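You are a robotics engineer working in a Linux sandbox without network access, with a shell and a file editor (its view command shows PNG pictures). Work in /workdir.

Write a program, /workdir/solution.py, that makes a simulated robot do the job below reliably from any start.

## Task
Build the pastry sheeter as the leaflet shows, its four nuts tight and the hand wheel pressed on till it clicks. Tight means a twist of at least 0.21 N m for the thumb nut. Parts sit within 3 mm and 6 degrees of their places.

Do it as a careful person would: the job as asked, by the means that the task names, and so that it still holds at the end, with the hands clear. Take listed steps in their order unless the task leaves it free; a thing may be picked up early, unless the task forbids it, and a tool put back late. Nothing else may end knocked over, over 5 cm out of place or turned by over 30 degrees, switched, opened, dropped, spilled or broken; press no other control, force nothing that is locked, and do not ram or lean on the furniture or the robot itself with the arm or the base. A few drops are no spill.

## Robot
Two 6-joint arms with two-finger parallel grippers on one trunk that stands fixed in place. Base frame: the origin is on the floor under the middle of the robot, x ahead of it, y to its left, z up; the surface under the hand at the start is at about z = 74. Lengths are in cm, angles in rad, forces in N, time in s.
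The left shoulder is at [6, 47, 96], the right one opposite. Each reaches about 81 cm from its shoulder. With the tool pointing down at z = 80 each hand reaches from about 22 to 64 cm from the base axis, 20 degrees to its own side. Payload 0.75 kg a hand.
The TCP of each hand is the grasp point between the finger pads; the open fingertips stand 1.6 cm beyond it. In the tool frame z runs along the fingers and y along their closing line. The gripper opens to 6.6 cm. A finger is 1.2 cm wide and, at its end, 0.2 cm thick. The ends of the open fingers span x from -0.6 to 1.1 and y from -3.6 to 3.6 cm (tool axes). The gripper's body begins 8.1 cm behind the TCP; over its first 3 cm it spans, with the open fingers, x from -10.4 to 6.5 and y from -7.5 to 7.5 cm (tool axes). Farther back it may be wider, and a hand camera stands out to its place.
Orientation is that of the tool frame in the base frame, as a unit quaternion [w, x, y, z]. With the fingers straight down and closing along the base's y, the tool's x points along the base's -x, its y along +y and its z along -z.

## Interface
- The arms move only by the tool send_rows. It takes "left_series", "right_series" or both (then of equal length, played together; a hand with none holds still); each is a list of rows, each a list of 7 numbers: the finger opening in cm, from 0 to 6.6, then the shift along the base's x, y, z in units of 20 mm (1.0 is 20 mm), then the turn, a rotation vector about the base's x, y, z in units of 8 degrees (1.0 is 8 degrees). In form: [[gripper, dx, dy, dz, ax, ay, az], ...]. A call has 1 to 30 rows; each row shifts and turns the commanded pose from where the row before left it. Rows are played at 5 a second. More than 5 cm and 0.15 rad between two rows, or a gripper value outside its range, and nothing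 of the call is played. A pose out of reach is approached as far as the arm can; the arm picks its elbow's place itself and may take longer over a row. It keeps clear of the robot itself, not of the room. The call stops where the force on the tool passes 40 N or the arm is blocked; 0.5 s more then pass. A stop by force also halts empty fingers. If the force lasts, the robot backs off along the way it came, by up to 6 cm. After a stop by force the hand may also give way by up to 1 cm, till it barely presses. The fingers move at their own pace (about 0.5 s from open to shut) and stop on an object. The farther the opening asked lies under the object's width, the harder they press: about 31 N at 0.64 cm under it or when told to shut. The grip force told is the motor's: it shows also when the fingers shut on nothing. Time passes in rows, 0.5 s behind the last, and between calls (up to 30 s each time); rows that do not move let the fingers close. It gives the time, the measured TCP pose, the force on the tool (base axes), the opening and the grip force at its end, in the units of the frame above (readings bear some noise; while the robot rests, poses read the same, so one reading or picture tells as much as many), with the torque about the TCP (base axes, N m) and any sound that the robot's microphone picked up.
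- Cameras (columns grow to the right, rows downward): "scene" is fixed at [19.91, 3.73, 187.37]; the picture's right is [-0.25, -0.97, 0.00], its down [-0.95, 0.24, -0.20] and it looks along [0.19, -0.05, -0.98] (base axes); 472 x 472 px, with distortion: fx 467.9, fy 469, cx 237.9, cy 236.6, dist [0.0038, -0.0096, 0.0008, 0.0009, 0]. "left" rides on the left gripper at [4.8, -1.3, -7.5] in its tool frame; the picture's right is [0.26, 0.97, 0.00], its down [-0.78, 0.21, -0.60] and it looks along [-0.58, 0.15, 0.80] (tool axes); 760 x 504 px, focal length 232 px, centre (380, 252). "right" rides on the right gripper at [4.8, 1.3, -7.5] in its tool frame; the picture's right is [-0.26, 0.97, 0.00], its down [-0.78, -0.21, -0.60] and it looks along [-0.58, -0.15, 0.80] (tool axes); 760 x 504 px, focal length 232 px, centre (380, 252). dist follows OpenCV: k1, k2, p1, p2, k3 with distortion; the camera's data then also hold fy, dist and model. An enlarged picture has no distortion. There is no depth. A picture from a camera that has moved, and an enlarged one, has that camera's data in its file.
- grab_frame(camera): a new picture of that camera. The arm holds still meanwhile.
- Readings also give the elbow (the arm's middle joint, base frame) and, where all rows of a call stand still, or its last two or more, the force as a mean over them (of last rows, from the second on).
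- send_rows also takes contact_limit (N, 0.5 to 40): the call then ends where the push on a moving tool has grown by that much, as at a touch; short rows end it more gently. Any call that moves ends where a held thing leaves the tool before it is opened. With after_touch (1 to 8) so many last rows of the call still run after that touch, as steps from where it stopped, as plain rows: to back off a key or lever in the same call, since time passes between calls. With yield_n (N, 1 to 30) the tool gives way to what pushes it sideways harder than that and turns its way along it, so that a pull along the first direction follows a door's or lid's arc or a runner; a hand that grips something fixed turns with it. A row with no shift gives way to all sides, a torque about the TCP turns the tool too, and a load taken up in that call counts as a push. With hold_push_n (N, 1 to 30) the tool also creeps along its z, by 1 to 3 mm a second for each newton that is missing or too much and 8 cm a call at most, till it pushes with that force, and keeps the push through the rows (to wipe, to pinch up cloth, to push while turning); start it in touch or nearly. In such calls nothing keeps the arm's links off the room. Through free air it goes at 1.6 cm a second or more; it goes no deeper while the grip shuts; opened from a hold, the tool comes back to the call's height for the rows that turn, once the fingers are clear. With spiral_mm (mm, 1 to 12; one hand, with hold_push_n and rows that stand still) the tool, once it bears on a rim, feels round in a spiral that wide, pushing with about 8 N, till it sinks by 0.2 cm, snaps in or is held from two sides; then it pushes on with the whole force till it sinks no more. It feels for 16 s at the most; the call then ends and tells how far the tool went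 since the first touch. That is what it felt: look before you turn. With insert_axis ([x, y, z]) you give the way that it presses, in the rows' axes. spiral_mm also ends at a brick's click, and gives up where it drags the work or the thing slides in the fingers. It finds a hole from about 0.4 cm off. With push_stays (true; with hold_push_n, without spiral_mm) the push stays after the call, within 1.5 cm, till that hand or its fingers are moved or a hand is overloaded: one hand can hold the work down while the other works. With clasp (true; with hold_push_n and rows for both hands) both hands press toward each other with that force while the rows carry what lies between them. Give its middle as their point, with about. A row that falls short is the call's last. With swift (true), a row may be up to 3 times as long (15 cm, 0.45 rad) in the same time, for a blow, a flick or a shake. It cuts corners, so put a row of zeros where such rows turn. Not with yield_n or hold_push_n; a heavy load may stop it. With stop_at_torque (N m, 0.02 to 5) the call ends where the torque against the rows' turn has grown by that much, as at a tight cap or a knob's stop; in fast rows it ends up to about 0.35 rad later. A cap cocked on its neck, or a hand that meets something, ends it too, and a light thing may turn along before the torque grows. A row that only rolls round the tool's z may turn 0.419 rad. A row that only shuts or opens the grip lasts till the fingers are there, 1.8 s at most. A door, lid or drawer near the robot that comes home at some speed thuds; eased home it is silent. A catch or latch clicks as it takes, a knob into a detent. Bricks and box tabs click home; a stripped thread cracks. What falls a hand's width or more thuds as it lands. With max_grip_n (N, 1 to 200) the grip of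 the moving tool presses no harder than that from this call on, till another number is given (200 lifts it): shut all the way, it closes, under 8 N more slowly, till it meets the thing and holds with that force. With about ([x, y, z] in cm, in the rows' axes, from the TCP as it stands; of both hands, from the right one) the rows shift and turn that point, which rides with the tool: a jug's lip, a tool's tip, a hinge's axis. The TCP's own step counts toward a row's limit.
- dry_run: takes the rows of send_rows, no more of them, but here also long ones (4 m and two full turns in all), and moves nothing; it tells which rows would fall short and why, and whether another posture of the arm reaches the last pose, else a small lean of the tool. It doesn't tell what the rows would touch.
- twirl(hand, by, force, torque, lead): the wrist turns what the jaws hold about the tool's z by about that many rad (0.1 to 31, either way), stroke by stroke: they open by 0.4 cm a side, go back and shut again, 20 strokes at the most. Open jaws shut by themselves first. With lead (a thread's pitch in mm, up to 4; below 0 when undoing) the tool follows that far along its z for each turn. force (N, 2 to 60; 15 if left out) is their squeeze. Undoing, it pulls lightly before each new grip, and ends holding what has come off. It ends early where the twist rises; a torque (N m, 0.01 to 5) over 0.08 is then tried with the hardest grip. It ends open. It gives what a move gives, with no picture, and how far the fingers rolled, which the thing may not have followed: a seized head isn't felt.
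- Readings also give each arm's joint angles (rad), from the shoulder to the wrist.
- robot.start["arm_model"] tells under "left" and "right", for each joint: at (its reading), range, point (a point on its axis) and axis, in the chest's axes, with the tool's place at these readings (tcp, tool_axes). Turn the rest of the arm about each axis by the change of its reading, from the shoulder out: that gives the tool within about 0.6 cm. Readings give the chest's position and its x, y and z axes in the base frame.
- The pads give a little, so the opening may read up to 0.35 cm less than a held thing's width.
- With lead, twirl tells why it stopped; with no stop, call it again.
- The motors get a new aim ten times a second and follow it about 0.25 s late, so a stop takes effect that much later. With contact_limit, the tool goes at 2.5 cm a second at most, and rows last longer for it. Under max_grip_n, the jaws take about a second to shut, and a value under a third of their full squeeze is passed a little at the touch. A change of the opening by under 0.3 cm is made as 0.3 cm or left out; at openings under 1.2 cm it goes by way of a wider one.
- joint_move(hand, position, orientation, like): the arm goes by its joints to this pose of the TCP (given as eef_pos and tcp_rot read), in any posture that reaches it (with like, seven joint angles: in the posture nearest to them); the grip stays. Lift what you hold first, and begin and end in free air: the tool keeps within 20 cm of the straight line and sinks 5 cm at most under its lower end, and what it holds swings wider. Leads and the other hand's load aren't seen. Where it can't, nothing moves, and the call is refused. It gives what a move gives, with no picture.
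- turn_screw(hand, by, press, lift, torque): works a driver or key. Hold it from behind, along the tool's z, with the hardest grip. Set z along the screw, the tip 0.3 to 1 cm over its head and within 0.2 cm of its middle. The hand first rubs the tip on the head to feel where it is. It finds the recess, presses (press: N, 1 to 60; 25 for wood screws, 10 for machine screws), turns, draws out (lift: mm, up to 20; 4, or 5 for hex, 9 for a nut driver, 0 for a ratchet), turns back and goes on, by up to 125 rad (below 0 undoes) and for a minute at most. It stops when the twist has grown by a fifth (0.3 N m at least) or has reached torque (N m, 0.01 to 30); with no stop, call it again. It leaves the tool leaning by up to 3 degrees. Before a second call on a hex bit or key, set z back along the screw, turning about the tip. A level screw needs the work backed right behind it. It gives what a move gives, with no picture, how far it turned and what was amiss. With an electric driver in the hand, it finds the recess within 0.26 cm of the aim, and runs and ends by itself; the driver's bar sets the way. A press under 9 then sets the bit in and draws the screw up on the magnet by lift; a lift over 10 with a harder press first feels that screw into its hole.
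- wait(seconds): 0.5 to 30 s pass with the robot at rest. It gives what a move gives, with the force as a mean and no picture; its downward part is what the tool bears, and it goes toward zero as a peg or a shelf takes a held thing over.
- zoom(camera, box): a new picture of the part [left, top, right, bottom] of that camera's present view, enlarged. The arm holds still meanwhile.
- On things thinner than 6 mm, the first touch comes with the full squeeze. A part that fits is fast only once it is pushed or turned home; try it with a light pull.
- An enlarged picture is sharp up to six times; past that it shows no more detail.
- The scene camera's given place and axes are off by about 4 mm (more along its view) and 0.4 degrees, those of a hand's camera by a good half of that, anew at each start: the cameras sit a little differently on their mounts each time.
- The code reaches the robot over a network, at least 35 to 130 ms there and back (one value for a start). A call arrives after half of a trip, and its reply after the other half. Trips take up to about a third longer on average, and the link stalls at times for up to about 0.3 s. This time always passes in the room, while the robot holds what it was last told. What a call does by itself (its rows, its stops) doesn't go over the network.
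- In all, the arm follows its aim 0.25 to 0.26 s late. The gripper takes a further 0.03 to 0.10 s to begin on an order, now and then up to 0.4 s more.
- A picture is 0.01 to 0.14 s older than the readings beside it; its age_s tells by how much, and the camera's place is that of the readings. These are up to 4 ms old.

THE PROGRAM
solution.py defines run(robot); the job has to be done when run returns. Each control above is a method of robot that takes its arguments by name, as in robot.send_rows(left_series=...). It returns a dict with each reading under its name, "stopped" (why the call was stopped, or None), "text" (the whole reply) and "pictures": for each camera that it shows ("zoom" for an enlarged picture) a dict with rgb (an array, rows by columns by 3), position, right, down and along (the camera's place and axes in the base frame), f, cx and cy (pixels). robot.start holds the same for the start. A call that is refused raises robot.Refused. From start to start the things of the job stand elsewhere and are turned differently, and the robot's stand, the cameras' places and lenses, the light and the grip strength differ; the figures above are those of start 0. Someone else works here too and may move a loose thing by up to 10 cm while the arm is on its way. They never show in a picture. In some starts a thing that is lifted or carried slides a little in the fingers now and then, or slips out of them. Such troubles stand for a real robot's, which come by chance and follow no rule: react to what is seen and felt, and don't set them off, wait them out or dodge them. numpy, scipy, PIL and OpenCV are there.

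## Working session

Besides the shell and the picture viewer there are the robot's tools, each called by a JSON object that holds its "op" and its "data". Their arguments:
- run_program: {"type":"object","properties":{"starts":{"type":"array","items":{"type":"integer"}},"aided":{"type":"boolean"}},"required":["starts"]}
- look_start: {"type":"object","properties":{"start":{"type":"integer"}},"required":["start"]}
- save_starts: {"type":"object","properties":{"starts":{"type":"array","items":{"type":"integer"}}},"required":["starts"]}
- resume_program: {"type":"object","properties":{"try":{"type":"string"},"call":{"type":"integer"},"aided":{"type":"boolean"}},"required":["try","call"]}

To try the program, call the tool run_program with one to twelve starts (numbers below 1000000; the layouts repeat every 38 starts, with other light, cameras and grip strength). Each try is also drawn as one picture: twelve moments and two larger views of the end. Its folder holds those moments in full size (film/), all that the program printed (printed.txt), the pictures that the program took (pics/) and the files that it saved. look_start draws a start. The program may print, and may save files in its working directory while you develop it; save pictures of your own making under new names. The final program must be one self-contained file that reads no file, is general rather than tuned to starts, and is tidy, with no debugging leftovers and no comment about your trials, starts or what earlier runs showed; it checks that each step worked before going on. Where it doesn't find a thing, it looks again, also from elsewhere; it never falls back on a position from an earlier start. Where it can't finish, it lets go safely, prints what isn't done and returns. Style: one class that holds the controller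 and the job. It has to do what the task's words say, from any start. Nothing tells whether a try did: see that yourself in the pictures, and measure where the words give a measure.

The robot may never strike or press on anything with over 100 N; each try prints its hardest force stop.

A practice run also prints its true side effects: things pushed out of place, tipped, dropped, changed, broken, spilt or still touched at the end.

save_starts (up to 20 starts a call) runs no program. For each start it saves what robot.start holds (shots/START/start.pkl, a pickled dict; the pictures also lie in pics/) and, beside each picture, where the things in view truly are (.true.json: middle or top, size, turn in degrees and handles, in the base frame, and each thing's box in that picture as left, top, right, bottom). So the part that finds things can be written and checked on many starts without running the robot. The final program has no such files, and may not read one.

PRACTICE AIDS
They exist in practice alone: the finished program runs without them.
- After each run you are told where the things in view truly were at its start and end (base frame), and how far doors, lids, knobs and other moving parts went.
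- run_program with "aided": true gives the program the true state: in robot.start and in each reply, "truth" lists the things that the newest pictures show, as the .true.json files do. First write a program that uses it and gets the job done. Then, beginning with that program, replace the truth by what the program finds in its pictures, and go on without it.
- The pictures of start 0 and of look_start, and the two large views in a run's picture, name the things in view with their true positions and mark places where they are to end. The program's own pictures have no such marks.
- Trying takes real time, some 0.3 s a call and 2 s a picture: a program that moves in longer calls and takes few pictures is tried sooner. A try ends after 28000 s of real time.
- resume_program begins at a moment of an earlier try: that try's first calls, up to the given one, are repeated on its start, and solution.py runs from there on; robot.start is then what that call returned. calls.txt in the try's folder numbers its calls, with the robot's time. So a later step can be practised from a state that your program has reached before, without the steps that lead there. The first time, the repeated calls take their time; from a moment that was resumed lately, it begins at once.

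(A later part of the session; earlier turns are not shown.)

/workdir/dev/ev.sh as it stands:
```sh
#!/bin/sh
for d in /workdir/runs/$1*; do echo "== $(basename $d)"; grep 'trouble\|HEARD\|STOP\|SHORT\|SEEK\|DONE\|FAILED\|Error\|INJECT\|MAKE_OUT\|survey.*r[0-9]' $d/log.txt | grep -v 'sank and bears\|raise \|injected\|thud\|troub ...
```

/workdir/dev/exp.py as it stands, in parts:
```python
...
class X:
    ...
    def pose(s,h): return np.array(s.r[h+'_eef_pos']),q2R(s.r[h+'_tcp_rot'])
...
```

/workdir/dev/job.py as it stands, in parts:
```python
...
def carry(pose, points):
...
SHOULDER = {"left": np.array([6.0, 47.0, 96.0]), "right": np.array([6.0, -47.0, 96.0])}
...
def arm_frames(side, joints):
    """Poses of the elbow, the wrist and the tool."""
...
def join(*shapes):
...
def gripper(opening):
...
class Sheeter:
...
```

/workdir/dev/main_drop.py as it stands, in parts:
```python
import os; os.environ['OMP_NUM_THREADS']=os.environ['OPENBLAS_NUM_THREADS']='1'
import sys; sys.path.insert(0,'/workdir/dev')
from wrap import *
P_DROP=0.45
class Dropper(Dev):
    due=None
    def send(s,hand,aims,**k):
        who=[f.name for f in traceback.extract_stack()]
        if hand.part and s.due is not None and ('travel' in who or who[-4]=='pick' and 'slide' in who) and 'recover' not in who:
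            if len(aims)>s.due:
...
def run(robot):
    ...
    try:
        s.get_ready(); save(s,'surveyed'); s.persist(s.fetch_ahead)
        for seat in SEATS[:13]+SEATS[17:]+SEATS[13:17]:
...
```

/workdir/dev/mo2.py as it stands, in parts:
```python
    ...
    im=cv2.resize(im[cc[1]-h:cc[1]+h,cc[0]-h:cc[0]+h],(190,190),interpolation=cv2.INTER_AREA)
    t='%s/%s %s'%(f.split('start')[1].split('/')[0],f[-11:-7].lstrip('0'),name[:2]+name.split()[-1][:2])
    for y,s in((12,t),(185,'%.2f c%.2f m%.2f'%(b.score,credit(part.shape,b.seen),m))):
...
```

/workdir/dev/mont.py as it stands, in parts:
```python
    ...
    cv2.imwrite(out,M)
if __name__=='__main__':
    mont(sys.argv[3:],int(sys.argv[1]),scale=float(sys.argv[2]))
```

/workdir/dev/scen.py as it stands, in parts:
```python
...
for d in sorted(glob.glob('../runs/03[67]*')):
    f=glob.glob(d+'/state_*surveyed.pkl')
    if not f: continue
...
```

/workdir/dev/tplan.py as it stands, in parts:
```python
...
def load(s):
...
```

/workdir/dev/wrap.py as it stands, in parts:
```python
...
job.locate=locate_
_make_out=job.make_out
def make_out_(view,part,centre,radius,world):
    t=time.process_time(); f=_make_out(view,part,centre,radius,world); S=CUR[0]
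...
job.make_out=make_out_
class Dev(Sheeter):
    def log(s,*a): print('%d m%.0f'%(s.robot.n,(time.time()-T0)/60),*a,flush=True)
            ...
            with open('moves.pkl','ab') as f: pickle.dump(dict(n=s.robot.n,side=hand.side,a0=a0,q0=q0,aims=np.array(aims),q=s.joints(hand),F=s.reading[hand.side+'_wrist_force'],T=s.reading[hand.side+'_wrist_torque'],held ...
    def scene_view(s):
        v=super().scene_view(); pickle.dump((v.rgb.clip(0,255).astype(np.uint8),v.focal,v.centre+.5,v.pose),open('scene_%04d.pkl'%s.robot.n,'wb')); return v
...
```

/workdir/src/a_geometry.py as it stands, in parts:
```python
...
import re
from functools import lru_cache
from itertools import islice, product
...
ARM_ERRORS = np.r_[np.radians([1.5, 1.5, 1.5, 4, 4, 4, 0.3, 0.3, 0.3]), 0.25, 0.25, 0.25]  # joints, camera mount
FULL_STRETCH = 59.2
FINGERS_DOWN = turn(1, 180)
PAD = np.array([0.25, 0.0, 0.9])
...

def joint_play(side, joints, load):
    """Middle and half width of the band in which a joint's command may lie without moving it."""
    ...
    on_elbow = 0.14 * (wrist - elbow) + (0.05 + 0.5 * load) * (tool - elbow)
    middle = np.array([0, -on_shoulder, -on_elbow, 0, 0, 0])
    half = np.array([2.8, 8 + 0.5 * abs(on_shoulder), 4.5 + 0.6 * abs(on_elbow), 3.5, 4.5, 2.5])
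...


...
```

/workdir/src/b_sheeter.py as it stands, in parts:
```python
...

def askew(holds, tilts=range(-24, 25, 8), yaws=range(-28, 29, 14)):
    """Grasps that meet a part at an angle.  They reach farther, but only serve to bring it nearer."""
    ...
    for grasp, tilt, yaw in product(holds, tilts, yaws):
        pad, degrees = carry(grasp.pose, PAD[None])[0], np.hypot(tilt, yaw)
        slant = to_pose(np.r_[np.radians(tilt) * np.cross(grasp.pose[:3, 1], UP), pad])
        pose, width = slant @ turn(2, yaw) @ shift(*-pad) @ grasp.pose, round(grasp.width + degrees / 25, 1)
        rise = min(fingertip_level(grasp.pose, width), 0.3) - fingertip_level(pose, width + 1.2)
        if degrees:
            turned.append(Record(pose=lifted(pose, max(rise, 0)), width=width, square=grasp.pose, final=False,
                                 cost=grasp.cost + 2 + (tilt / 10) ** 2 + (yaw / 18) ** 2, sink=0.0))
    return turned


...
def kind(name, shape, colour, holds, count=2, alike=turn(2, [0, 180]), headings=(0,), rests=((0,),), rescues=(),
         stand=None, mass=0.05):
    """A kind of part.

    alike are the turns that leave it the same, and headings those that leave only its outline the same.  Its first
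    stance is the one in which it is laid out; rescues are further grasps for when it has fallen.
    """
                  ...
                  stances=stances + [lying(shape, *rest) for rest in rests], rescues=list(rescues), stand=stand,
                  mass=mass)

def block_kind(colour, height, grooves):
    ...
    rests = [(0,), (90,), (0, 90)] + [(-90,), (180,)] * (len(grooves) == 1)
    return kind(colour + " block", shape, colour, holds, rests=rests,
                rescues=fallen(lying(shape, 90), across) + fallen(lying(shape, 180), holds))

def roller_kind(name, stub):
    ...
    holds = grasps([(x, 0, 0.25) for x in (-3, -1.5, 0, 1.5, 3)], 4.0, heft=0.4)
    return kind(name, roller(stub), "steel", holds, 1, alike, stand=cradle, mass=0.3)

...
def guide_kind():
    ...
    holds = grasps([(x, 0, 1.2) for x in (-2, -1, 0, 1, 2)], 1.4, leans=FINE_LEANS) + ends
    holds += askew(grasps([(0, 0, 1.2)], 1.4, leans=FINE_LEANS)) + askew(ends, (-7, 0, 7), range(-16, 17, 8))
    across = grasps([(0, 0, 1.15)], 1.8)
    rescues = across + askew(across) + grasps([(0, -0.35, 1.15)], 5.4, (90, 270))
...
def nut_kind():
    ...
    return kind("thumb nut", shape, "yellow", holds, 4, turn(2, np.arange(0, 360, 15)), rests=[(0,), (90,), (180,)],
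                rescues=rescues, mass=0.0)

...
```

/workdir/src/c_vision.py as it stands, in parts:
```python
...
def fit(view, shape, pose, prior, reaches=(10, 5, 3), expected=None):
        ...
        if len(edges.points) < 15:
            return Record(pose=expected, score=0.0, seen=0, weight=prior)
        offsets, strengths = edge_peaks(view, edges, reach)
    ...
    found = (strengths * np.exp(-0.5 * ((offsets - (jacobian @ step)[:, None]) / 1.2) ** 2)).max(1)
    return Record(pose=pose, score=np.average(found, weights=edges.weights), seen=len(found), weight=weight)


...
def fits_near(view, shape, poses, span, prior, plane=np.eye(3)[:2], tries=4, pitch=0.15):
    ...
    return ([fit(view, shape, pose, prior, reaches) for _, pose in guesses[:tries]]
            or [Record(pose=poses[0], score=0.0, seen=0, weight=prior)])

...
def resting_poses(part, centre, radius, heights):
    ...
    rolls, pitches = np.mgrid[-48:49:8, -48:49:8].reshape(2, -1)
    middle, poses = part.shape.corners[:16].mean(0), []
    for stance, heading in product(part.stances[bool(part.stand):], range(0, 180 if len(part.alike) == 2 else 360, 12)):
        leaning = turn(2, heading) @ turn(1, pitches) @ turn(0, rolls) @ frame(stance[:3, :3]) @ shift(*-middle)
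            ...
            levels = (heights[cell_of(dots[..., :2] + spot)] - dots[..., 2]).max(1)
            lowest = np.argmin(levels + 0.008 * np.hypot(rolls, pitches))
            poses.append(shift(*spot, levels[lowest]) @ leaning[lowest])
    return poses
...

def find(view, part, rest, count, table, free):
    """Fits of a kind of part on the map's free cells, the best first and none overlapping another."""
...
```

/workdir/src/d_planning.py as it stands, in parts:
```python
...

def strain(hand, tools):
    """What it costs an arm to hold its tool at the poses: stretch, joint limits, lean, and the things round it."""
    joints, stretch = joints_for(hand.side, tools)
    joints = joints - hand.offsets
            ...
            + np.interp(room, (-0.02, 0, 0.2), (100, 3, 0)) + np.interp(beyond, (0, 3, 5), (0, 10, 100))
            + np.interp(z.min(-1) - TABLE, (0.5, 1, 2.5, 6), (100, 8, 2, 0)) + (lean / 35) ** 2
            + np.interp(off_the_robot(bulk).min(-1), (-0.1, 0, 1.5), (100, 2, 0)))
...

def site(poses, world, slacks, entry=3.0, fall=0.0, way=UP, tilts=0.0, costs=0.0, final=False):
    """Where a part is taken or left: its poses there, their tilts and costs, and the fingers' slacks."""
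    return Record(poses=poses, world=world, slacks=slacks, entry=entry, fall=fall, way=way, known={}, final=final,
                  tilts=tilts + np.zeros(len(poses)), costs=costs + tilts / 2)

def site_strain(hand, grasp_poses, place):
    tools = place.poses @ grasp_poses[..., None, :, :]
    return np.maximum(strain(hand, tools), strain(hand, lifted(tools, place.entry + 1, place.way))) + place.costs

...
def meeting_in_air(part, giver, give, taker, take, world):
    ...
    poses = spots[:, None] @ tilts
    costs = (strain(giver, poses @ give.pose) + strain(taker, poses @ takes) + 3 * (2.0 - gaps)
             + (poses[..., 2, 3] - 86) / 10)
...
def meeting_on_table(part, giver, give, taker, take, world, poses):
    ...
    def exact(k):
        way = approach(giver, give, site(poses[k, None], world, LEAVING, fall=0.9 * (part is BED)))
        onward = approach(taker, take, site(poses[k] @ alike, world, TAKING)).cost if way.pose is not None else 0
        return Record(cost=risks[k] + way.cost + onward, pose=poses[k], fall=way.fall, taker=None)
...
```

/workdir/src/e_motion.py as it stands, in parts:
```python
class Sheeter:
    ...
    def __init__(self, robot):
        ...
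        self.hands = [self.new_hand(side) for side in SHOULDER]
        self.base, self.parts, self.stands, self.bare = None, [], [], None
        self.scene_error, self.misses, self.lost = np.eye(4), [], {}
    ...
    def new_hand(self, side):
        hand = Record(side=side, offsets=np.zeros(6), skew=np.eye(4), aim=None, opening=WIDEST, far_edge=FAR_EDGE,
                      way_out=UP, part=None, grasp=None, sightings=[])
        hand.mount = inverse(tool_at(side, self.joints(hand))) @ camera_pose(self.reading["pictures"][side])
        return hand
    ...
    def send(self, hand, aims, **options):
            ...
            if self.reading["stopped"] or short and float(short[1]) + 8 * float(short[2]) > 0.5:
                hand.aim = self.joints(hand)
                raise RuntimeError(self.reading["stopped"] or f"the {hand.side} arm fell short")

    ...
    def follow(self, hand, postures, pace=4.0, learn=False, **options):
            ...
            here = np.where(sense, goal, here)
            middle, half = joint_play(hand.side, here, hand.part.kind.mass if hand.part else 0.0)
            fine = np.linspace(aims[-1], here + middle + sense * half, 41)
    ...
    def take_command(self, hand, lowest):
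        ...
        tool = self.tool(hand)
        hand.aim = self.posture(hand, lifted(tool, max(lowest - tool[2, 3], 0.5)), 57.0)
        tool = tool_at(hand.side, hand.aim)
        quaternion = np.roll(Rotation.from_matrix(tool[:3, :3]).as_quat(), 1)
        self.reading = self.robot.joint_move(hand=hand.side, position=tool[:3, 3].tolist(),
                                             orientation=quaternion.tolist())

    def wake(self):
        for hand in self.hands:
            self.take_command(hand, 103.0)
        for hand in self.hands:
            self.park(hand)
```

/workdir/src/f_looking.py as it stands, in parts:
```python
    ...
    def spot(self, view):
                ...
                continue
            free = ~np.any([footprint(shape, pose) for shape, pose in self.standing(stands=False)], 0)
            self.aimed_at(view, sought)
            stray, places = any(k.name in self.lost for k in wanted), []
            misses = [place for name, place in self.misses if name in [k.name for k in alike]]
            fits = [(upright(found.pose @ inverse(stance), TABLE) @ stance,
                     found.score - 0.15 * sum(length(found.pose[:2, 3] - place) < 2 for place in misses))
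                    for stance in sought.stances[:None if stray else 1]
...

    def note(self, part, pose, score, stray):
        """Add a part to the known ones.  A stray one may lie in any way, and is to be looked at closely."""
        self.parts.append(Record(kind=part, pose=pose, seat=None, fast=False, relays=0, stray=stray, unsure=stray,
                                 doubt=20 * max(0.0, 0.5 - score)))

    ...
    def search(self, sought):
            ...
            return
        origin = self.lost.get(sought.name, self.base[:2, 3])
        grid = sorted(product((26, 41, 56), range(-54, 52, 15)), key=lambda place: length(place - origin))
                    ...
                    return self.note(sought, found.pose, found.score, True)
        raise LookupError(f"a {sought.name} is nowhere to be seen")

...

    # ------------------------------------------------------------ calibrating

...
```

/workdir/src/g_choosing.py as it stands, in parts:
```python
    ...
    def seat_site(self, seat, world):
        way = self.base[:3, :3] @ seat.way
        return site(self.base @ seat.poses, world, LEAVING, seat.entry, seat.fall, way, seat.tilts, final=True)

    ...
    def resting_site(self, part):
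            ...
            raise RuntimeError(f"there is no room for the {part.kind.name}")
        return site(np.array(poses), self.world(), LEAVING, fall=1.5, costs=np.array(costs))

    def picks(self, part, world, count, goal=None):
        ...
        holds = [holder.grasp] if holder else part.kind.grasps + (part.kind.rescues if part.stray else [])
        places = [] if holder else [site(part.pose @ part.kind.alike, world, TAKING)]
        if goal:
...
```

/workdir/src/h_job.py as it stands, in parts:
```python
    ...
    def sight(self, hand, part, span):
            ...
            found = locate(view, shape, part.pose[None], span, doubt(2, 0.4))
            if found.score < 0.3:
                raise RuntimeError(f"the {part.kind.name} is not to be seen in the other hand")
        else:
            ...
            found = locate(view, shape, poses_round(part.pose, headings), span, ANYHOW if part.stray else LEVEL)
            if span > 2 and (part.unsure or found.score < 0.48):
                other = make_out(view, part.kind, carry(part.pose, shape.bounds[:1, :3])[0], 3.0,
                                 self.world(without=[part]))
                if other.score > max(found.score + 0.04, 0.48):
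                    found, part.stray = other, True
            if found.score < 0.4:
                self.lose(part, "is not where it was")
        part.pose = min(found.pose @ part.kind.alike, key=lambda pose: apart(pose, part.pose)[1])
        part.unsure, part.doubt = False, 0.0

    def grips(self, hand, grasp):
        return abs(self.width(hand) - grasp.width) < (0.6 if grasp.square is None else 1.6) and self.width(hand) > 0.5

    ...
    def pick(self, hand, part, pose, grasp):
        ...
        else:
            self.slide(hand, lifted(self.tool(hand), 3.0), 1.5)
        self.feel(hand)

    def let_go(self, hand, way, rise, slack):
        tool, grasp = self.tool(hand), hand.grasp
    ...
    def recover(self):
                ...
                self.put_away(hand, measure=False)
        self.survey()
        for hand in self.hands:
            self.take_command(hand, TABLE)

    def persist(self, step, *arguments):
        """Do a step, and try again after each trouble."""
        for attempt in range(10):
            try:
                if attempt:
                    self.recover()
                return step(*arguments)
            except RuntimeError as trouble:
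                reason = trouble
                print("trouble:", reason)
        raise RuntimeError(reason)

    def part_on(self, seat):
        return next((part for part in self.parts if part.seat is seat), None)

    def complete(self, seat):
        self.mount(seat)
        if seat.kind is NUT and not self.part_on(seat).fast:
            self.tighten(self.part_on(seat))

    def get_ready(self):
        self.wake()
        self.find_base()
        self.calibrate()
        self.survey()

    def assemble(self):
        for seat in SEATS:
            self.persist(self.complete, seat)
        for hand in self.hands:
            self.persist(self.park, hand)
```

```bash
cd /workdir/dev && awk '$1+0>=140 && $1+0<=232' ../runs/037_start16/log.txt | cut -c1-130 | tail -48
```

```text
    141 check_seated dough bed sc 0.78 n 206 mm[-0.2 -0.1 -0.8] deg[ 0.4 -0.1 -0.2]
141 m4 plan dough bed 2s cost 6.7 left +0.0/+0 
    146 sight dough bed sc 0.85 n 190 mm[ 0.8  1.5 -2. ] deg[-0.1 -0.4 -0.5]
    147 slide [-1.7 -0.6 -0.2] F[ 6. -2.  4.] d58.5
    148 sight dough bed sc 0.83 n 170 mm[-0.2 -0.5 -0.3] deg[-0.1 -0.  -0. ]
    153 settle 5 mm[ 0.  -1.1  0.2] deg[ 0.1  0.  -0.1]
    154 slide [ 1.4 -0.8  3. ] F[-25.   7.   4.] d58.4
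    158 settle 4 mm[-0.5  0.3 -0.4] deg[-0.  -0.   0.1]
    159 shut 5.72
    160 slide [ 2.3 -0.6  1.2] F[ 1.  0. -8.] d58.6
    161 feel dough bed sc 0.70 n 145 mm[0.4 2.4 2.7] deg[ 0.2 -0.2  0.1]
161 m5 plan dough bed 0s cost 0.3 left +0.0/-0 
    165 sight_base base sc 0.41 n 64 mm[-0.  -0.4 -0.5] deg[ 0. -0.  0.]
    166 feel dough bed sc 0.71 n 149 mm[-0.  -0.1 -5.7] deg[ 0.2  0.1 -0. ]
    167 slide [ 1.4 -0.8 -2.2] F[ 18. -18.  -3.] d54.1
    169 settle 2 mm[0.3 0.2 0.1] deg[-0.1  0.1 -0.2]
    170 slide [-0.8  0.7  0.7] F[ 2. -3.  3.] d53.9
    171 slide [ 0.2 -0.1  1.9] F[-8.  7.  3.] d53.8
    172 slide [ 0.3 -0.3  1.3] F[ 3. -2.  4.] d53.7
    175 check_seated dough bed sc 0.74 n 161 mm[ 0.6  0.3 -0.9] deg[0.4 0.3 0.1]
175 m5 plan dough guide 1s None
175 m5 RECOVER [6.42, 6.6]
    176 slide [ 0.5 -0.2  2.7] F[-3.  0. -8.] d55.1
187 m6 survey dogu(67,5)r0
189 m6 plan dough guide 1s None
189 m6 RECOVER [6.42, 6.6]
199 m6 survey dogu(67,5)r0
201 m6 plan dough guide 1s None
201 m6 RECOVER [6.42, 6.6]
211 m7 survey dogu(74,10)?1r0
213 m7 plan dough guide 1s None
213 m7 RECOVER [6.42, 6.6]
223 m7 survey dogu(67,5)?3r0
    228 MAKE_OUT dough gui r9 sc 0.79 n 150 at [67.5  5.  73.8] up 1/90 4s
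228 m7 plan dough guide 1s None
228 m7 RECOVER [6.42, 6.6]
    229 slide [ 0.4  0.3 -1.9] F[ 0.  0. -8.] d53.6
```

```bash
cd /workdir/dev && sed -n 4,44p ../runs/037_start16/log.txt | grep -v sight_base | cut -c1-170; ls ../runs/037_start16/ov | head -24 | tr '\n' ' '; cat > /tmp/x.py <<'E'
import sys; sys.path.insert(0,'/workdir/dev')
from wrap import *
for r in ('037_start16','036_start0','036_start5','036_start7','036_start8','037_start1','035_start14'):
  o=[]
  for m in moves('/workdir/runs/%s/moves.pkl'%r):
    if m['held'] and 'roller' in m['held'] and m['aims'][-1][1]<m['q0'][1]-.02:
        q=m['q0']; P=[p[:3,3]-SHOULDER[m['side']] for p in arm_frames(m['side'],q)]
        e,w,t=(p[0]*np.cos(q[0])+p[1]*np.sin(q[0]) for p in P); M=.3*e+.25*w+.24*t
        if M>31: o.append('%s M%.1f lag%.0f mv%.0f'%(m['who'][2][:5],M,1e3*(m['q'][1]-m['aims'][-1][1]),1e3*(q[1]-m['q'][1])))
  print(r,' | '.join(o[:8]))
E
python3 /tmp/x.py
```

```text
50 m2 calib base [47.67  7.42] yaw -90.2 misfit [0.8 2.1 0.6 0.3 0.5 1.  0.5 0.3 0.4 1.1] scene [ 0.25 -0.28]
    left [-1.34  0.69 -0.87  3.41 -1.35 -1.17] mm[-1.1  1.5  4. ] deg[ 0.2 -0.1 -0.1]
    right [ 0.21  0.42 -0.72 -0.49 -1.18 -0.95] mm[ 1.9 -1.1  3.9] deg[-0.3  0.1  0.1]
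60 m2 survey brpl(45,-20) dobe(53,31) dobe(61,29) loro(32,37)?0 shro(39,37)?0 hawh(69,-24) rebl(31,-25) rebl(34,-18) blbl(32,-13) blbl(32,-8) whbl(57,-14) whbl(33,-30) do
60 m2 plan dough guide 1s cost 22.5 left -0.0/+39~ via [52. 49. 74.] table
    63 sight dough gui sc 0.73 n 150 mm[-0.1  1.1 -2.1] deg[ 0. -0. -0.]
    64 slide [-0.7 -0.4 -1.3] F[-21.  16.   5.] d58.1
    65 sight dough gui sc 0.64 n 150 mm[ 0.1 -0.1 -0.1] deg[-0.2  0.1  0.1]
    70 settle 5 mm[-8.2 -3.3 -3.2] deg[ 0.5 -0.8 -0.2]
    71 slide [-0.7  1.  -2.6] F[-0. -0.  3.] d58.2
    75 settle 4 mm[1.4 0.5 1.2] deg[-0.3  0.3  0.1]
    76 shut 0.00
trouble: the dough guide was not between the fingers
77 m3 RECOVER [6.6, 6.6]
    78 slide [-1.3  1.4 -7.7] F[ 0. -1. -7.] d58.2
90 m3 survey dogu(67,5)r0
92 m3 plan dough bed 0s cost 5.3 left -1.5/+20 
    95 sight dough bed sc 0.77 n 203 mm[ 0.6  2.3 -1.1] deg[ 0.2 -0.1 -0.5]
    96 slide [-0.6 -0.7 -0.4] F[-14.   2.   5.] d48.5
    97 sight dough bed sc 0.77 n 185 mm[ 0.  -0.1  0.1] deg[0.2 0.  0. ]
    98 settle 1 mm[0.4 0.4 0.5] deg[0.1 0.  0. ]
    99 slide [ 0.2  0.1 -1.1] F[-13.   1.   4.] d48.4
    104 settle 5 mm[ 0.   0.6 -0.5] deg[-0.2  0.  -0.1]
    105 shut 5.72
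    106 slide [-0.3 -0.1 -0.2] F[ 7. -2. -9.] d48.5
    107 feel dough bed sc 0.62 n 128 mm[-0.2 -0.2 -0.1] deg[-0.2 -0.3  0.1]
107 m4 plan dough bed 0s cost 1.6 left -1.5/+20 
109 m4 INJECT dough bed [53.  8. 16.] base [-0.  5. 16.]
   HEARD 110 heard: thud
    111 shut 0.00
    115 check_seated dough bed sc 0.90 n 210 mm[-1.7 -3.3  4. ] deg[ 0.2 -0.1 -0.4]
115 m4 plan dough bed 0s cost 4.8 left +0.0/-30 
    118 sight dough bed sc 0.76 n 208 mm[ 0.2  0.2 -0. ] deg[0.2 0.3 0.1]
    119 slide [-2.2  2.8 -7.2] F[ 2. -1.  4.] d55.3
0016_sight_base.jpg 0020_sight_base.jpg 0024_sight_base.jpg 0028_sight_base.jpg 0030_sight_base.jpg 0033_sight_base.jpg 0037_sight_base.jpg 0041_sight_base.jpg 0045_sight_base.jpg 0049_sight_base.jpg 0063_sight.jpg 0065_sight.jpg 0095_sight.jpg 0097_sight.jpg 0107_feel.jpg 0115_check_seated.jpg 0118_sight.jpg 0120_sight.jpg 0128_feel.jpg 0132_sight_base.jpg 0133_feel.jpg 0141_check_seated.jpg 0146_sight.jpg 0148_sight.jpg 037_start16 slide M34.9 lag63 mv2 | slide M34.8 lag60 mv3 | slide M34.9 lag34 mv1 | slide M34.7 lag35 mv-0
036_start0 slide M34.8 lag63 mv-0 | slide M34.7 lag63 mv1 | slide M34.9 lag63 mv-0 | slide M34.8 lag63 mv1 | slide M34.8 lag63 mv-1
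036_start5 
036_start7 slide M36.4 lag65 mv-0 | slide M35.9 lag65 mv6 | slide M35.8 lag64 mv-1 | slide M35.7 lag62 mv2
036_start8 slide M35.5 lag68 mv-0 | slide M35.6 lag36 mv-1 | slide M35.6 lag62 mv-0 | slide M35.5 lag61 mv2 | slide M35.5 lag64 mv0 | slide M34.7 lag65 mv0 | slide M34.7 lag34 mv0
037_start1 slide M38.5 lag111 mv6 | trave M38.3 lag279 mv-0 | slide M38.3 lag129 mv1 | slide M38.3 lag125 mv-0 | slide M38.5 lag116 mv-0 | trave M38.6 lag148 mv-0 | slide M38.5 lag91 mv-0 | trave M38.8 lag1402 mv-0
035_start14 
```

```bash
cd /workdir/dev && export OMP_NUM_THREADS=1 OPENBLAS_NUM_THREADS=1 && cat > /tmp/x.py <<'E'
import sys; sys.path.insert(0,'/workdir/dev')
from wrap import *
class R: start=None; Refused=Exception
S=restore(R,'/workdir/runs/037_start16/state_0060_surveyed.pkl')
p=[p for p in S.parts if p.kind is GUIDE and p.pose[1,3]>0][0]
pl=S.plan([p],SEATS[3],ahead=True); g=pl.grasp
print(p.pose[:3,3],np.degrees(np.arctan2(*p.pose[1::-1,0])),g.width,g.cost); print(g.pose)
for o in (g.width+1.2,g.width,1.4): print(o,carry(g.pose,gripper(round(o,1)).corners[-64:])[[0,1,32,33]])
E
python3 /tmp/x.py; grep -h -A12 'plan.*~' ../runs/0[23]*/log.txt | grep 'plan.*~\|shut' | cut -c1-90 | head -40; python3 mont.py 2 0.7 ../runs/037_start16/ov/006[35]_sight.jpg
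```

```text
60 m0 plan dough guide 1s cost 22.5 left -0.0/+39~ via [52. 49. 74.] table
[63.43  5.78 74.  ] 53.33896786017182 6.1 3.280123456790123
[[ 0.29 -0.95 -0.08  0.  ]
 [-0.74 -0.28  0.62 -0.37]
 [-0.61 -0.12 -0.78  2.5 ]
 [ 0.    0.    0.    1.  ]]
7.3 [[-3.73 -0.09  1.07]
 [-3.35 -1.05  0.27]
 [ 3.24  1.92  1.92]
 [ 3.61  0.96  1.13]]
6.1 [[-3.15  0.07  1.14]
 [-2.78 -0.89  0.34]
 [ 2.67  1.75  1.85]
 [ 3.04  0.79  1.06]]
1.4 [[-0.91  0.72  1.41]
 [-0.54 -0.24  0.62]
 [ 0.42  1.1   1.58]
 [ 0.8   0.15  0.78]]
563 t835 plan white block 1s cost 16.3 right +0.0/+14~ via [25.  4. 74.] table
    576 shut 1.89
578 t858 plan white block 0s cost 9.9 right +0.1/+0~ via [23. -7. 74.] table
132 m3 plan dough guide 1s cost 14.6 right -0.0/+31~ via [27. -0. 74.] table
    144 shut 5.40
146 m4 plan dough guide 1s cost 8.0 right -0.1/+30~ via [27. -0. 74.] table
    166 shut 1.28
131 m5 plan dough bed 3s cost 17.7 right -1.5/+20~ via [ 49. -42.  74.] table
209 m5 plan black block 1s cost 20.2 right +1.6/+24~ via [27.  6. 74.] table
    224 shut 1.93
226 m5 plan black block 1s cost 8.8 right +1.5/+1~ via [27. -0. 74.] table
225 m10 plan dough guide 1s cost 12.3 left +0.0/+70*~ via [ 30. -10.  86.] +0.0/+10
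    237 shut 5.34
239 m10 plan dough guide 1s cost 9.5 left +0.1/+71*~ via [30.  0. 86.] +0.0/-10
    255 shut 1.43
381 m15 plan black block 2s cost 14.9 left +3.2/-50~ via [30.  0. 86.] +0.0/-0
    392 shut 1.99
408 m16 plan black block 2s cost 15.0 left -3.0/+90~ via [38. 10. 86.] +0.0/+0
    418 shut 4.16
420 m16 plan black block 2s cost 11.8 left -3.0/+90~ via [38. 10. 86.] +0.0/+0
    431 shut 1.94
215 m7 plan black block 3s cost 28.3 right +0.0/+83~ via [ 53. -21.  78.] table
231 m8 plan black block 3s cost 28.2 right +0.0/+83~ via [ 53. -23.  78.] table
233 m8 plan black block 3s cost 23.2 right -1.6/+90~ via [ 49. -18.  78.] table
238 m8 plan black block 3s cost 23.8 right +3.0/+90~ via [ 52. -32.  78.] table
240 m8 plan black block 2s cost 23.5 right +3.0/+90~ via [ 52. -29.  78.] table
    248 shut 0.00
263 m9 plan black block 3s cost 28.3 right +0.0/+83~ via [ 52. -32.  78.] table
266 m9 plan black block 3s cost 22.8 right -1.6/+90~ via [ 52. -25.  78.] table
282 m10 plan black block 3s cost 28.2 right +0.0/+83~ via [ 53. -26.  78.] table
285 m10 plan black block 3s cost 23.2 right -1.6/+90~ via [ 49. -25.  78.] table
301 m11 plan black block 3s cost 28.1 right +0.0/+83~ via [ 54. -21.  78.] table
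317 m12 plan black block 3s cost 28.2 right +0.0/+83~ via [ 54. -32.  78.] table
319 m12 plan black block 3s cost 25.0 right -1.6/+90~ via [ 49. -25.  78.] table
335 m13 plan black block 3s cost 28.2 right +0.0/+83~ via [ 54. -32.  78.] table
338 m13 plan black block 2s cost 64.2 right -3.0/+90~ via [ 49. -18.  78.] table
358 m14 plan black block 3s cost 28.2 right +0.0/+83~ via [ 53. -21.  78.] table
60 m2 plan dough guide 1s cost 22.5 left -0.0/+39~ via [52. 49. 74.] table
    76 shut 0.00
```

View /workdir/pics/m.png

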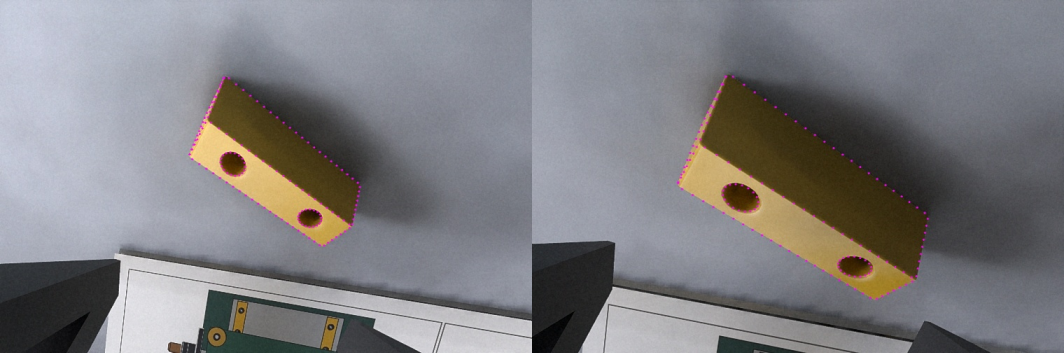

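```bash
cd /workdir && cp -r src dev/src_ctx7 && cd dev && cat > /tmp/e.py <<'E'
import sys; sys.path.insert(0,'/workdir/dev')
from sub import sub
sub('a_geometry.py',(('def joint_play','    middle = np.array([0, -on'),'''def moments(joints, load):
    """How hard the arm's weight and a load bear on the shoulder and the elbow, as their sag in mrad."""
    q = np.moveaxis(joints, -1, 0)
    elbow = UPPER_ARM[0] * np.cos(q[1]) + UPPER_ARM[2] * np.sin(q[1])
    forearm = FOREARM * np.sin(q[1] + q[2])
    hand = HAND_LENGTH * (np.sin(q[1] + q[2]) * np.cos(q[4]) + np.cos(q[1] + q[2]) * np.sin(q[4]) * np.cos(q[3]))
    return (0.30 * elbow + 0.25 * (elbow + forearm) + (0.09 + 0.5 * load) * (elbow + forearm + hand),
            0.14 * forearm + (0.05 + 0.5 * load) * (forearm + hand))


def joint_play(joints, load):
    """Middle and half width of the band in which a joint's command may lie without moving it."""
    on_shoulder, on_elbow = moments(joints, load)
'''),('FULL_STRETCH = 59.2\n','FULL_STRETCH, FULL_MOMENT = 59.2, 37.5\n'))
sub('b_sheeter.py',
('''        pose, width = slant @ turn(2, yaw) @ shift(*-pad) @ grasp.pose, round(grasp.width + degrees / 25, 1)
        rise = min(fingertip_level(grasp.pose, width), 0.3) - fingertip_level(pose, width + 1.2)
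        if degrees:
            turned.append(Record(pose=lifted(pose, max(rise, 0)), width=width, square=grasp.pose, final=False,
                                 cost=grasp.cost + 2 + (tilt / 10) ** 2 + (yaw / 18) ** 2, sink=0.0))
''','''        pose = slant @ turn(2, yaw) @ shift(*-pad) @ grasp.pose
        width = round(min(grasp.width / np.cos(angle) + 2 * np.tan(angle), WIDEST), 1)
        rise = min(fingertip_level(grasp.pose, width), 0.3) - fingertip_level(pose, min(width + 1.2, WIDEST))
        if angle and rise < 0.9:
            turned.append(Record(pose=lifted(pose, max(rise, 0)), width=width, square=grasp.pose, final=False,
                                 cost=grasp.cost + 2 + (tilt / 10) ** 2 + abs(yaw) / 12, sink=0.0))
'''),
('pad, degrees = carry(grasp.pose, PAD[None])[0], np.hypot(tilt, yaw)','pad, angle = carry(grasp.pose, PAD[None])[0], np.radians(np.hypot(tilt, yaw))'),
('yaws=range(-28, 29, 14)):','yaws=range(-42, 43, 14)):'),
('''    holds += askew(grasps([(0, 0, 1.2)], 1.4, leans=FINE_LEANS)) + askew(ends, (-7, 0, 7), range(-16, 17, 8))
''','''    holds += askew(grasps([(0, 0, 1.2)], 1.4, leans=FINE_LEANS), yaws=range(-56, 57, 14))
'''),
('''         stand=None, mass=0.05):''','''         stand=None, mass=0.05, flip=None):'''),
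('''    alike are the turns that leave it the same, and headings those that leave only its outline the same.  Its first
    stance is the one in which it is laid out; rescues are further grasps for when it has fallen.''',
'''    alike are the turns that leave it the same; headings and flip leave only its outline the same.  Its first stance
    is the one in which it is laid out; rescues are further grasps for when it has fallen.'''),
('''                  mass=mass)''','''                  mass=mass, flip=flip)'''),
('''holds, rests=rests,
''','''holds, rests=rests, flip=lying(shape, 180) if len(grooves) == 1 else None,
'''),
('stand=cradle, mass=0.3)','stand=cradle, mass=0.3,\n                flip=turn(2, 180) if stub > 9.8 else None)'),
('rescues=rescues, mass=0.0)','rescues=rescues, mass=0.0, flip=shift(0, 0, 2.01) @ turn(0, 180))'))
sub('c_vision.py',
('return Record(pose=expected, score=0.0, seen=0, weight=prior)','return Record(pose=expected, score=0.0, seen=0, amount=0.0, weight=prior)'),
('''    return Record(pose=pose, score=np.average(found, weights=edges.weights), seen=len(found), weight=weight)''',
'''    return Record(pose=pose, score=np.average(found, weights=edges.weights), seen=len(found),
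                  amount=edges.weights.sum(), weight=weight)'''),
('Record(pose=poses[0], score=0.0, seen=0, weight=prior)','Record(pose=poses[0], score=0.0, seen=0, amount=0.0, weight=prior)'),
('''    middle, poses = part.shape.corners[:16].mean(0), []
''','''    tilts, middle, poses = np.hypot(rolls, pitches), part.shape.corners[:16].mean(0), []
'''),
('''            lowest = np.argmin(levels + 0.008 * np.hypot(rolls, pitches))
''','''            steady = levels[tilts == 0] <= levels[tilts < 12].min()
            lowest = np.argmin(levels + (1 if steady else 0.008) * tilts)
'''),
(('def make_out','def find('),'''def tell_apart(view, part, found):
    """The pose of a fit, or that of its look-alike if this explains more of the picture."""
    if part.flip is None:
        return found.pose
    fits = [fit(view, part.shape, pose, doubt(1, 0.1), (3,)) for pose in (found.pose, found.pose @ part.flip)]
    return max(fits, key=lambda other: (other.score - 0.45 * found.score) * other.amount).pose


'''))
sub('d_planning.py',
('''def strain(hand, tools):
    """What it costs an arm to hold its tool at the poses: stretch, joint limits, lean, and the things round it."""
''','''def strain(hand, tools, load=0.0):
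    """What it costs an arm to hold its tool at the poses: stretch, load, joint limits, lean, and what is round it."""
'''),
('''            + np.interp(z.min(-1) - TABLE, (0.5''','''            + np.interp(moments(joints, load)[0] - hand.strength, (-2.5, -1, 0), (0, 3, 40))
            + np.interp((z - hand.floor[cell_of(bulk)]).min(-1), (0.5'''),
('''def site(poses, world, slacks, entry=3.0''','''def site(part, poses, world, slacks, entry=3.0'''),
('''                  tilts=tilts + np.zeros(len(poses)), costs=costs + tilts / 2)''','''                  tilts=tilts + np.zeros(len(poses)), costs=costs + tilts / 2, load=part.mass)'''),
('''    return np.maximum(strain(hand, tools), strain(hand, lifted(tools, place.entry + 1, place.way))) + place.costs''',
'''    before = lifted(tools, place.entry + 1, place.way)
    return np.maximum(strain(hand, tools, place.load), strain(hand, before, place.load)) + place.costs'''),
('''    costs = (strain(giver, poses @ give.pose) + strain(taker, poses @ takes) + 3 * (2.0 - gaps)''','''    costs = (strain(giver, poses @ give.pose, part.mass) + strain(taker, poses @ takes, part.mass) + 3 * (2.0 - gaps)'''),
('site(poses[k, None], world','site(part, poses[k, None], world'),('site(poses[k] @ alike, world','site(part, poses[k] @ alike, world'))
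sub('e_motion.py',('joint_play(hand.side, here,','joint_play(here,'),
('''self.base, self.parts, self.stands, self.bare = None, [], [], None''','''self.base, self.parts, self.stands = None, [], []
        self.bare = self.scenery = np.zeros(GROUND.shape[:2], bool)'''),
('''                      way_out=UP, part=None, grasp=None, sightings=[])''','''                      floor=np.full(GROUND.shape[:2], TABLE), strength=FULL_MOMENT, way_out=UP, part=None, grasp=None,
                      sightings=[])'''),
('''        hand.aim = self.posture(hand, lifted(tool, max(lowest - tool[2, 3], 0.5)), 57.0)
        tool = tool_at(hand.side, hand.aim)
        quaternion = np.roll(Rotation.from_matrix(tool[:3, :3]).as_quat(), 1)
        self.reading = self.robot.joint_move(hand=hand.side, position=tool[:3, 3].tolist(),
                                             orientation=quaternion.tolist())
''','''        aim = self.posture(hand, lifted(tool, max(lowest - tool[2, 3], 0.5)), 57.0)
        tool = tool_at(hand.side, aim)
        quaternion = np.roll(Rotation.from_matrix(tool[:3, :3]).as_quat(), 1)
        try:
            self.reading = self.robot.joint_move(hand=hand.side, position=tool[:3, 3].tolist(),
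                                                 orientation=quaternion.tolist())
            hand.aim = aim
        except self.robot.Refused:
            print(f"the {hand.side} arm stays where it is")
'''),
('''aim=None, opening''','''opening'''),
('''        hand.mount = inverse(tool_at(side, self.joints(hand))) @''','''        hand.aim = self.joints(hand)
        hand.mount = inverse(tool_at(side, hand.aim)) @'''))
sub('g_choosing.py',
('''        return site(self.base @ seat.poses, world, LEAVING, seat.entry, seat.fall, way, seat.tilts, final=True)''',
'''        return site(seat.kind, self.base @ seat.poses, world, LEAVING, seat.entry, seat.fall, way, seat.tilts,
                    final=True)'''),
('site(np.array(poses), self.world()','site(part.kind, np.array(poses), self.world()'),
('[site(part.pose @ part.kind.alike','[site(part.kind, part.pose @ part.kind.alike'))
sub('f_looking.py',
('''            free = ~np.any([footprint(shape, pose) for shape, pose in self.standing(stands=False)], 0)
''','''            free = ~np.any([self.scenery] + [footprint(*thing) for thing in self.standing(stands=False)], 0)
'''),
('''            misses = [place for name, place in self.misses if name in [k.name for k in alike]]
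''',''),
('''                     found.score - 0.15 * sum(length(found.pose[:2, 3] - place) < 2 for place in misses))''',
'''                     found.score - sum(self.distrust(k, found.pose) for k in alike))'''),
('''    def note(self''','''    def distrust(self, part, pose):
        """What a match loses for lying in the scenery, or where the part was sought in vain."""
        misses = sum(name == part.name and length(pose[:2, 3] - place) < 2 for name, place in self.misses)
        return 0.1 * misses + 0.17 * self.scenery[cell_of(pose[:3, 3])]

    def make_out(self, view, part, centre, radius, without=(), rivals=()):
        """Fit a part that has come to rest near a point, in any stance and on anything; rivals are fits to beat."""
        heights, image = height_map(self.world(without=without)), from_above(view, TABLE)
        bare = image[image.any(-1) & (heights == TABLE) & ~self.scenery]
        poses = resting_poses(part, centre, radius, heights)
        fits = [*rivals, *fits_near(view, part.shape, poses, 0.85, ANYHOW, tries=24, pitch=0.4)]
        for found in fits:
            found.score *= credit(part.shape, found.seen)
            if len(bare):
                tone = np.percentile(bare, 70, 0) * (1.3 if part.colour == "black" else 1)
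                found.score *= np.sqrt(colour_match(view, part, found.pose, tone, ["steel", "wood", "green"]))
            found.score -= self.distrust(part, found.pose)
        return max(fits, key=lambda found: found.score)

    def note(self'''),
('''                                 doubt=20 * max(0.0, 0.5 - score)))''','''                                 doubt=20 * max(0.0, (0.6 if stray else 0.5) - score)))'''),
(('''        origin = self.lost.get''','''        raise LookupError'''),'''        origin, best, enough = self.lost.get(sought.name, self.base[:2, 3]), Record(score=0.0), 0.58
        grid = sorted(product((26, 41, 56), range(-54, 52, 15)), key=lambda place: length(place - origin))
        for rank, place in product((0, 1), [part.pose[:2, 3] for part in doubtful] + [origin] + grid):
            target, half = np.r_[place, TABLE + 2], 10 + sought.shape.bounds[0, 3]
            hand = sorted(self.hands, key=lambda hand: length(target - SHOULDER[hand.side]))[rank]
            if self.look_from_above(hand, target):
                view = self.aimed_at(self.hand_view(hand, target + rectangle((-half, half), (-half, half), 0)), sought)
                best = max(best, self.make_out(view, sought, target, 9.0), key=lambda found: found.score)
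                if best.score > enough:
                    return self.note(sought, best.pose, 1.0, True)
                enough = max(enough - 0.03, 0.46)
'''),
('''    # ------------------------------------------------------------ calibrating''','''    def map_scenery(self):
        """Note the wide stretches that show neither the table nor the job's things; the hands keep above them."""
        other = cv2.morphologyEx(np.uint8(~self.bare), cv2.MORPH_CLOSE, np.ones((25, 25)))
        self.scenery = cv2.morphologyEx(np.pad(other, 60, "edge"), cv2.MORPH_OPEN, np.ones((61, 61)))[60:-60, 60:-60] > 0
        for hand in self.hands:
            hand.floor = TABLE + 2.5 * self.scenery
        for part in self.parts:
            part.doubt += 20 * self.distrust(part.kind, part.pose)

    # ------------------------------------------------------------ calibrating'''))
sub('h_job.py',
(('''            if span > 2 and (part.unsure''','''        part.pose = min(found.pose @'''),'''            if span > 2 and (part.unsure or found.score < 0.48):
                middle, found.score = carry(part.pose, shape.bounds[:1, :3])[0], found.score + 0.04
                other = self.make_out(view, part.kind, middle, 3.0, [part], [found] * part.unsure)
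                if other.score > max(found.score, 0.48):
                    found, part.stray = other, True
            if found.score < (0.42 if span > 2 else 0.35):
                self.lose(part, "is not where it was")
            if span > 2 and part.stray:
                found.pose = tell_apart(view, part.kind, found)
'''),
('''        return abs(self.width(hand) - grasp.width) < (0.6 if grasp.square is None else 1.6) and self.width(hand) > 0.5''',
'''        return max(grasp.width - 0.6 if grasp.square is None else 0, 0.5) < self.width(hand) < grasp.width + 0.6'''),
('''        else:
            self.slide(hand, lifted(self.tool(hand), 3.0), 1.5)
        self.feel(hand)
''','''        else:
            self.lift(hand)
        self.feel(hand)

    def lift(self, hand):
        """Raise the part that has just been gripped.  What the arm cannot raise from there is left lying."""
        start, moment = self.tool(hand), moments(self.joints(hand), hand.part.kind.mass)[0]
        self.slide(hand, lifted(start, 3.0), 1.5)
        if self.height_over(hand, start) < 1.0 and moment > FULL_MOMENT - 5:
            hand.strength = moment - 1
            self.slide(hand, start)
            self.let_go(hand, UP, 4.0, 1.2)
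            raise RuntimeError(f"the {hand.side} arm is too weak at this reach")
'''),
('''        if found.score < 0.3:
            self.lose(part, "is not on its seat")''','''        if found.score - max(part.pose[2, 3] - found.pose[2, 3] - 0.15, 0) < 0.42:
            self.lose(part, "is not on its seat")'''),
(('''    def persist(''',None),'''    def persist(self, step, *arguments):
        """Do a step, and try again after each trouble."""
        for attempt in range(12):
            try:
                if attempt:
                    self.recover()
                return step(*arguments)
            except (RuntimeError, ValueError, self.robot.Refused) as trouble:
                reason = trouble
                print("Trouble:", reason)
        raise RuntimeError(reason)

    def part_on(self, seat):
        return next((part for part in self.parts if part.seat is seat), None)

    def done(self, seat):
        return self.part_on(seat) and (seat.kind is not NUT or self.part_on(seat).fast)

    def complete(self, seat):
        self.mount(seat)
        if not self.done(seat):
            self.tighten(self.part_on(seat))

    def get_ready(self):
        self.base, self.parts = None, []
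        self.wake()
        self.find_base()
        self.calibrate()
        self.survey()
        self.map_scenery()

    def stand_back(self):
        """Put down what the hands hold, and fold the arms away."""
        for hand in self.hands:
            if hand.part:
                self.put_away(hand, measure=False)
        for hand in self.hands:
            self.park(hand)

    def build(self):
        try:
            self.persist(self.get_ready)
            self.persist(self.fetch_ahead)
            for seat in SEATS:
                self.persist(self.complete, seat)
            print("The sheeter is built.")
        except (RuntimeError, LookupError) as trouble:
            print(f"Giving up: {trouble}.  Not done:", ", ".join(s.kind.name for s in SEATS if not self.done(s)))
            with suppress(RuntimeError):
                self.recover()
        with suppress(RuntimeError):
            self.persist(self.stand_back)


def run(robot):
    Sheeter(robot).build()
'''),
('''        self.survey()
        for hand in self.hands:
            self.take_command(hand, TABLE)''','''        if self.parts:
            self.survey()
        for hand in self.hands:
            self.take_command(hand, TABLE)'''))
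sub('a_geometry.py',('from functools import','from contextlib import suppress\nfrom functools import'))
sub('/workdir/dev/wrap.py',(('_make_out=job.make_out','class Dev'),'''_tell=job.tell_apart
def tell_(view,part,found):
    p=_tell(view,part,found)
    if apart(p,found.pose)[1]>90: print('    FLIPPED',part.name)
    return p
job.tell_apart=tell_
'''),('''    def scene_view(s):''','''    def make_out(s,view,part,centre,radius,without=(),rivals=()):
        t=time.process_time(); raw=[(r.pose,r.score) for r in rivals]; f=super().make_out(view,part,centre,radius,without,rivals)
        print('    %d MAKE_OUT %s r%.0f sc %.2f%s n %d at %s up %.0f/%.0f %.0fs'%(s.robot.n,part.name[:9],radius,f.score,'=' if any(f is r for r in rivals) else '',f.seen,f.pose[:3,3].round(1),*np.degrees(np.arccos(f.pose[2,[2,0]].clip(-1,1))),time.process_time()-t))
        overlay(view,part.shape,f.pose,'%04d_make_out'%s.robot.n)
        pickle.dump((view.rgb,view.focal,view.centre+.5,view.pose,view.blockers,part.name,centre,radius,s.world(without=without)),open('ov/%04d_mo.pkl'%s.robot.n,'wb'))
        return f
    def get_ready(s):
        super().get_ready(); save(s,'surveyed')
    def scene_view(s):'''))
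sub('/workdir/dev/main_drop.py',("s.get_ready(); save(s,'surveyed'); ","s.get_ready(); "))
open('/workdir/dev/main_flow.py','w').write('''import os; os.environ['OMP_NUM_THREADS']=os.environ['OPENBLAS_NUM_THREADS']='1'
import sys; sys.path.insert(0,'/workdir/dev')
from wrap import *
def run(robot):
    s,resumed=begin(robot)
    if resumed: s.get_ready=s.fetch_ahead=lambda:None
    try: s.build(); save(s,'end'); s.log('DONE cpu %.0f'%time.process_time())
    except Exception: traceback.print_exc(file=sys.stdout); s.log('FAILED cpu %.0f'%time.process_time())
''')
sub('/workdir/dev/ev.sh',("'trouble\\|","'rouble\\|Giving\\|FLIPPED\\|"),("\\|trouble: stopped","\\|rouble: stopped"))
E
python3 /tmp/e.py && ../mk.sh && export OMP_NUM_THREADS=1 OPENBLAS_NUM_THREADS=1 && cat > mo.py <<'E'
from wrap import *
import wrap,glob
from mont import mont
class R: start=None; Refused=Exception
def one(f):
    rgb,focal,centre,pose,blockers,name,c,radius,world=pickle.load(open(f,'rb'))
    v=make_view(rgb,focal,centre,pose); v.blockers=blockers; part=next(k for k in KINDS if k.name==name)
    S=restore(R,glob.glob(f.split('/ov')[0]+'/state_*surveyed.pkl')[0]); S.__class__=Sheeter; S.map_scenery(); S.world=lambda **k:world
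    b=S.make_out(v,part,c,radius); ev=''
    if part.flip is not None:
        F=[fit(v, part.shape, p, doubt(1, 0.1), (3,)) for p in (b.pose, b.pose @ part.flip)]; ev='%+.0f'%np.subtract(*[(o.score-.45*b.score)*o.amount for o in F])
    b.pose=wrap._tell(v,part,b)
    im=np.ascontiguousarray(rgb[:,:,::-1]); E=visible_edges(v,part.shape,b.pose).places
    for p in E: cv2.circle(im,(int(p[0]),int(p[1])),2,(255,0,255),-1)
    cc=E.mean(0) if len(E) else v.size/2; h=int(min(250,max(70,np.ptp(E,axis=0).max()*.7 if len(E) else 250))); cc=np.clip(cc,h,v.size-h).astype(int)
    im=cv2.resize(im[cc[1]-h:cc[1]+h,cc[0]-h:cc[0]+h],(190,190),interpolation=cv2.INTER_AREA)
    t='%s/%s %s'%(f.split('start')[1].split('/')[0],f[-11:-7].lstrip('0'),name[:2]+name.split()[-1][:2])
    for y,s in((12,t),(185,'%.2f up%.0f %s'%(b.score,np.degrees(np.arccos(b.pose[2,2])),ev))):
        cv2.putText(im,s,(2,y),0,.45,(0,0,0),3); cv2.putText(im,s,(2,y),0,.45,(0,255,255),1)
    return im
if __name__=='__main__':
    from multiprocessing import Pool
    cv2.setNumThreads(1)
    F=[glob.glob('../runs/%s*_start%s/ov/%04d_mo.pkl'%(a.split('/')[0],a.split('/')[1],int(n)))[0] for a in sys.argv[1:] for n in a.split('/')[2].split(',')]
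    with Pool(2) as P: mont(P.map(one,F),7)
E
python3 mo.py 037/1/228,311,337,365,386,411 037/15/218,233,304 037/16/228,292,499,615,714,740,811,979,1064,1178,1265 037/17/89
```

```text
(no output)
```

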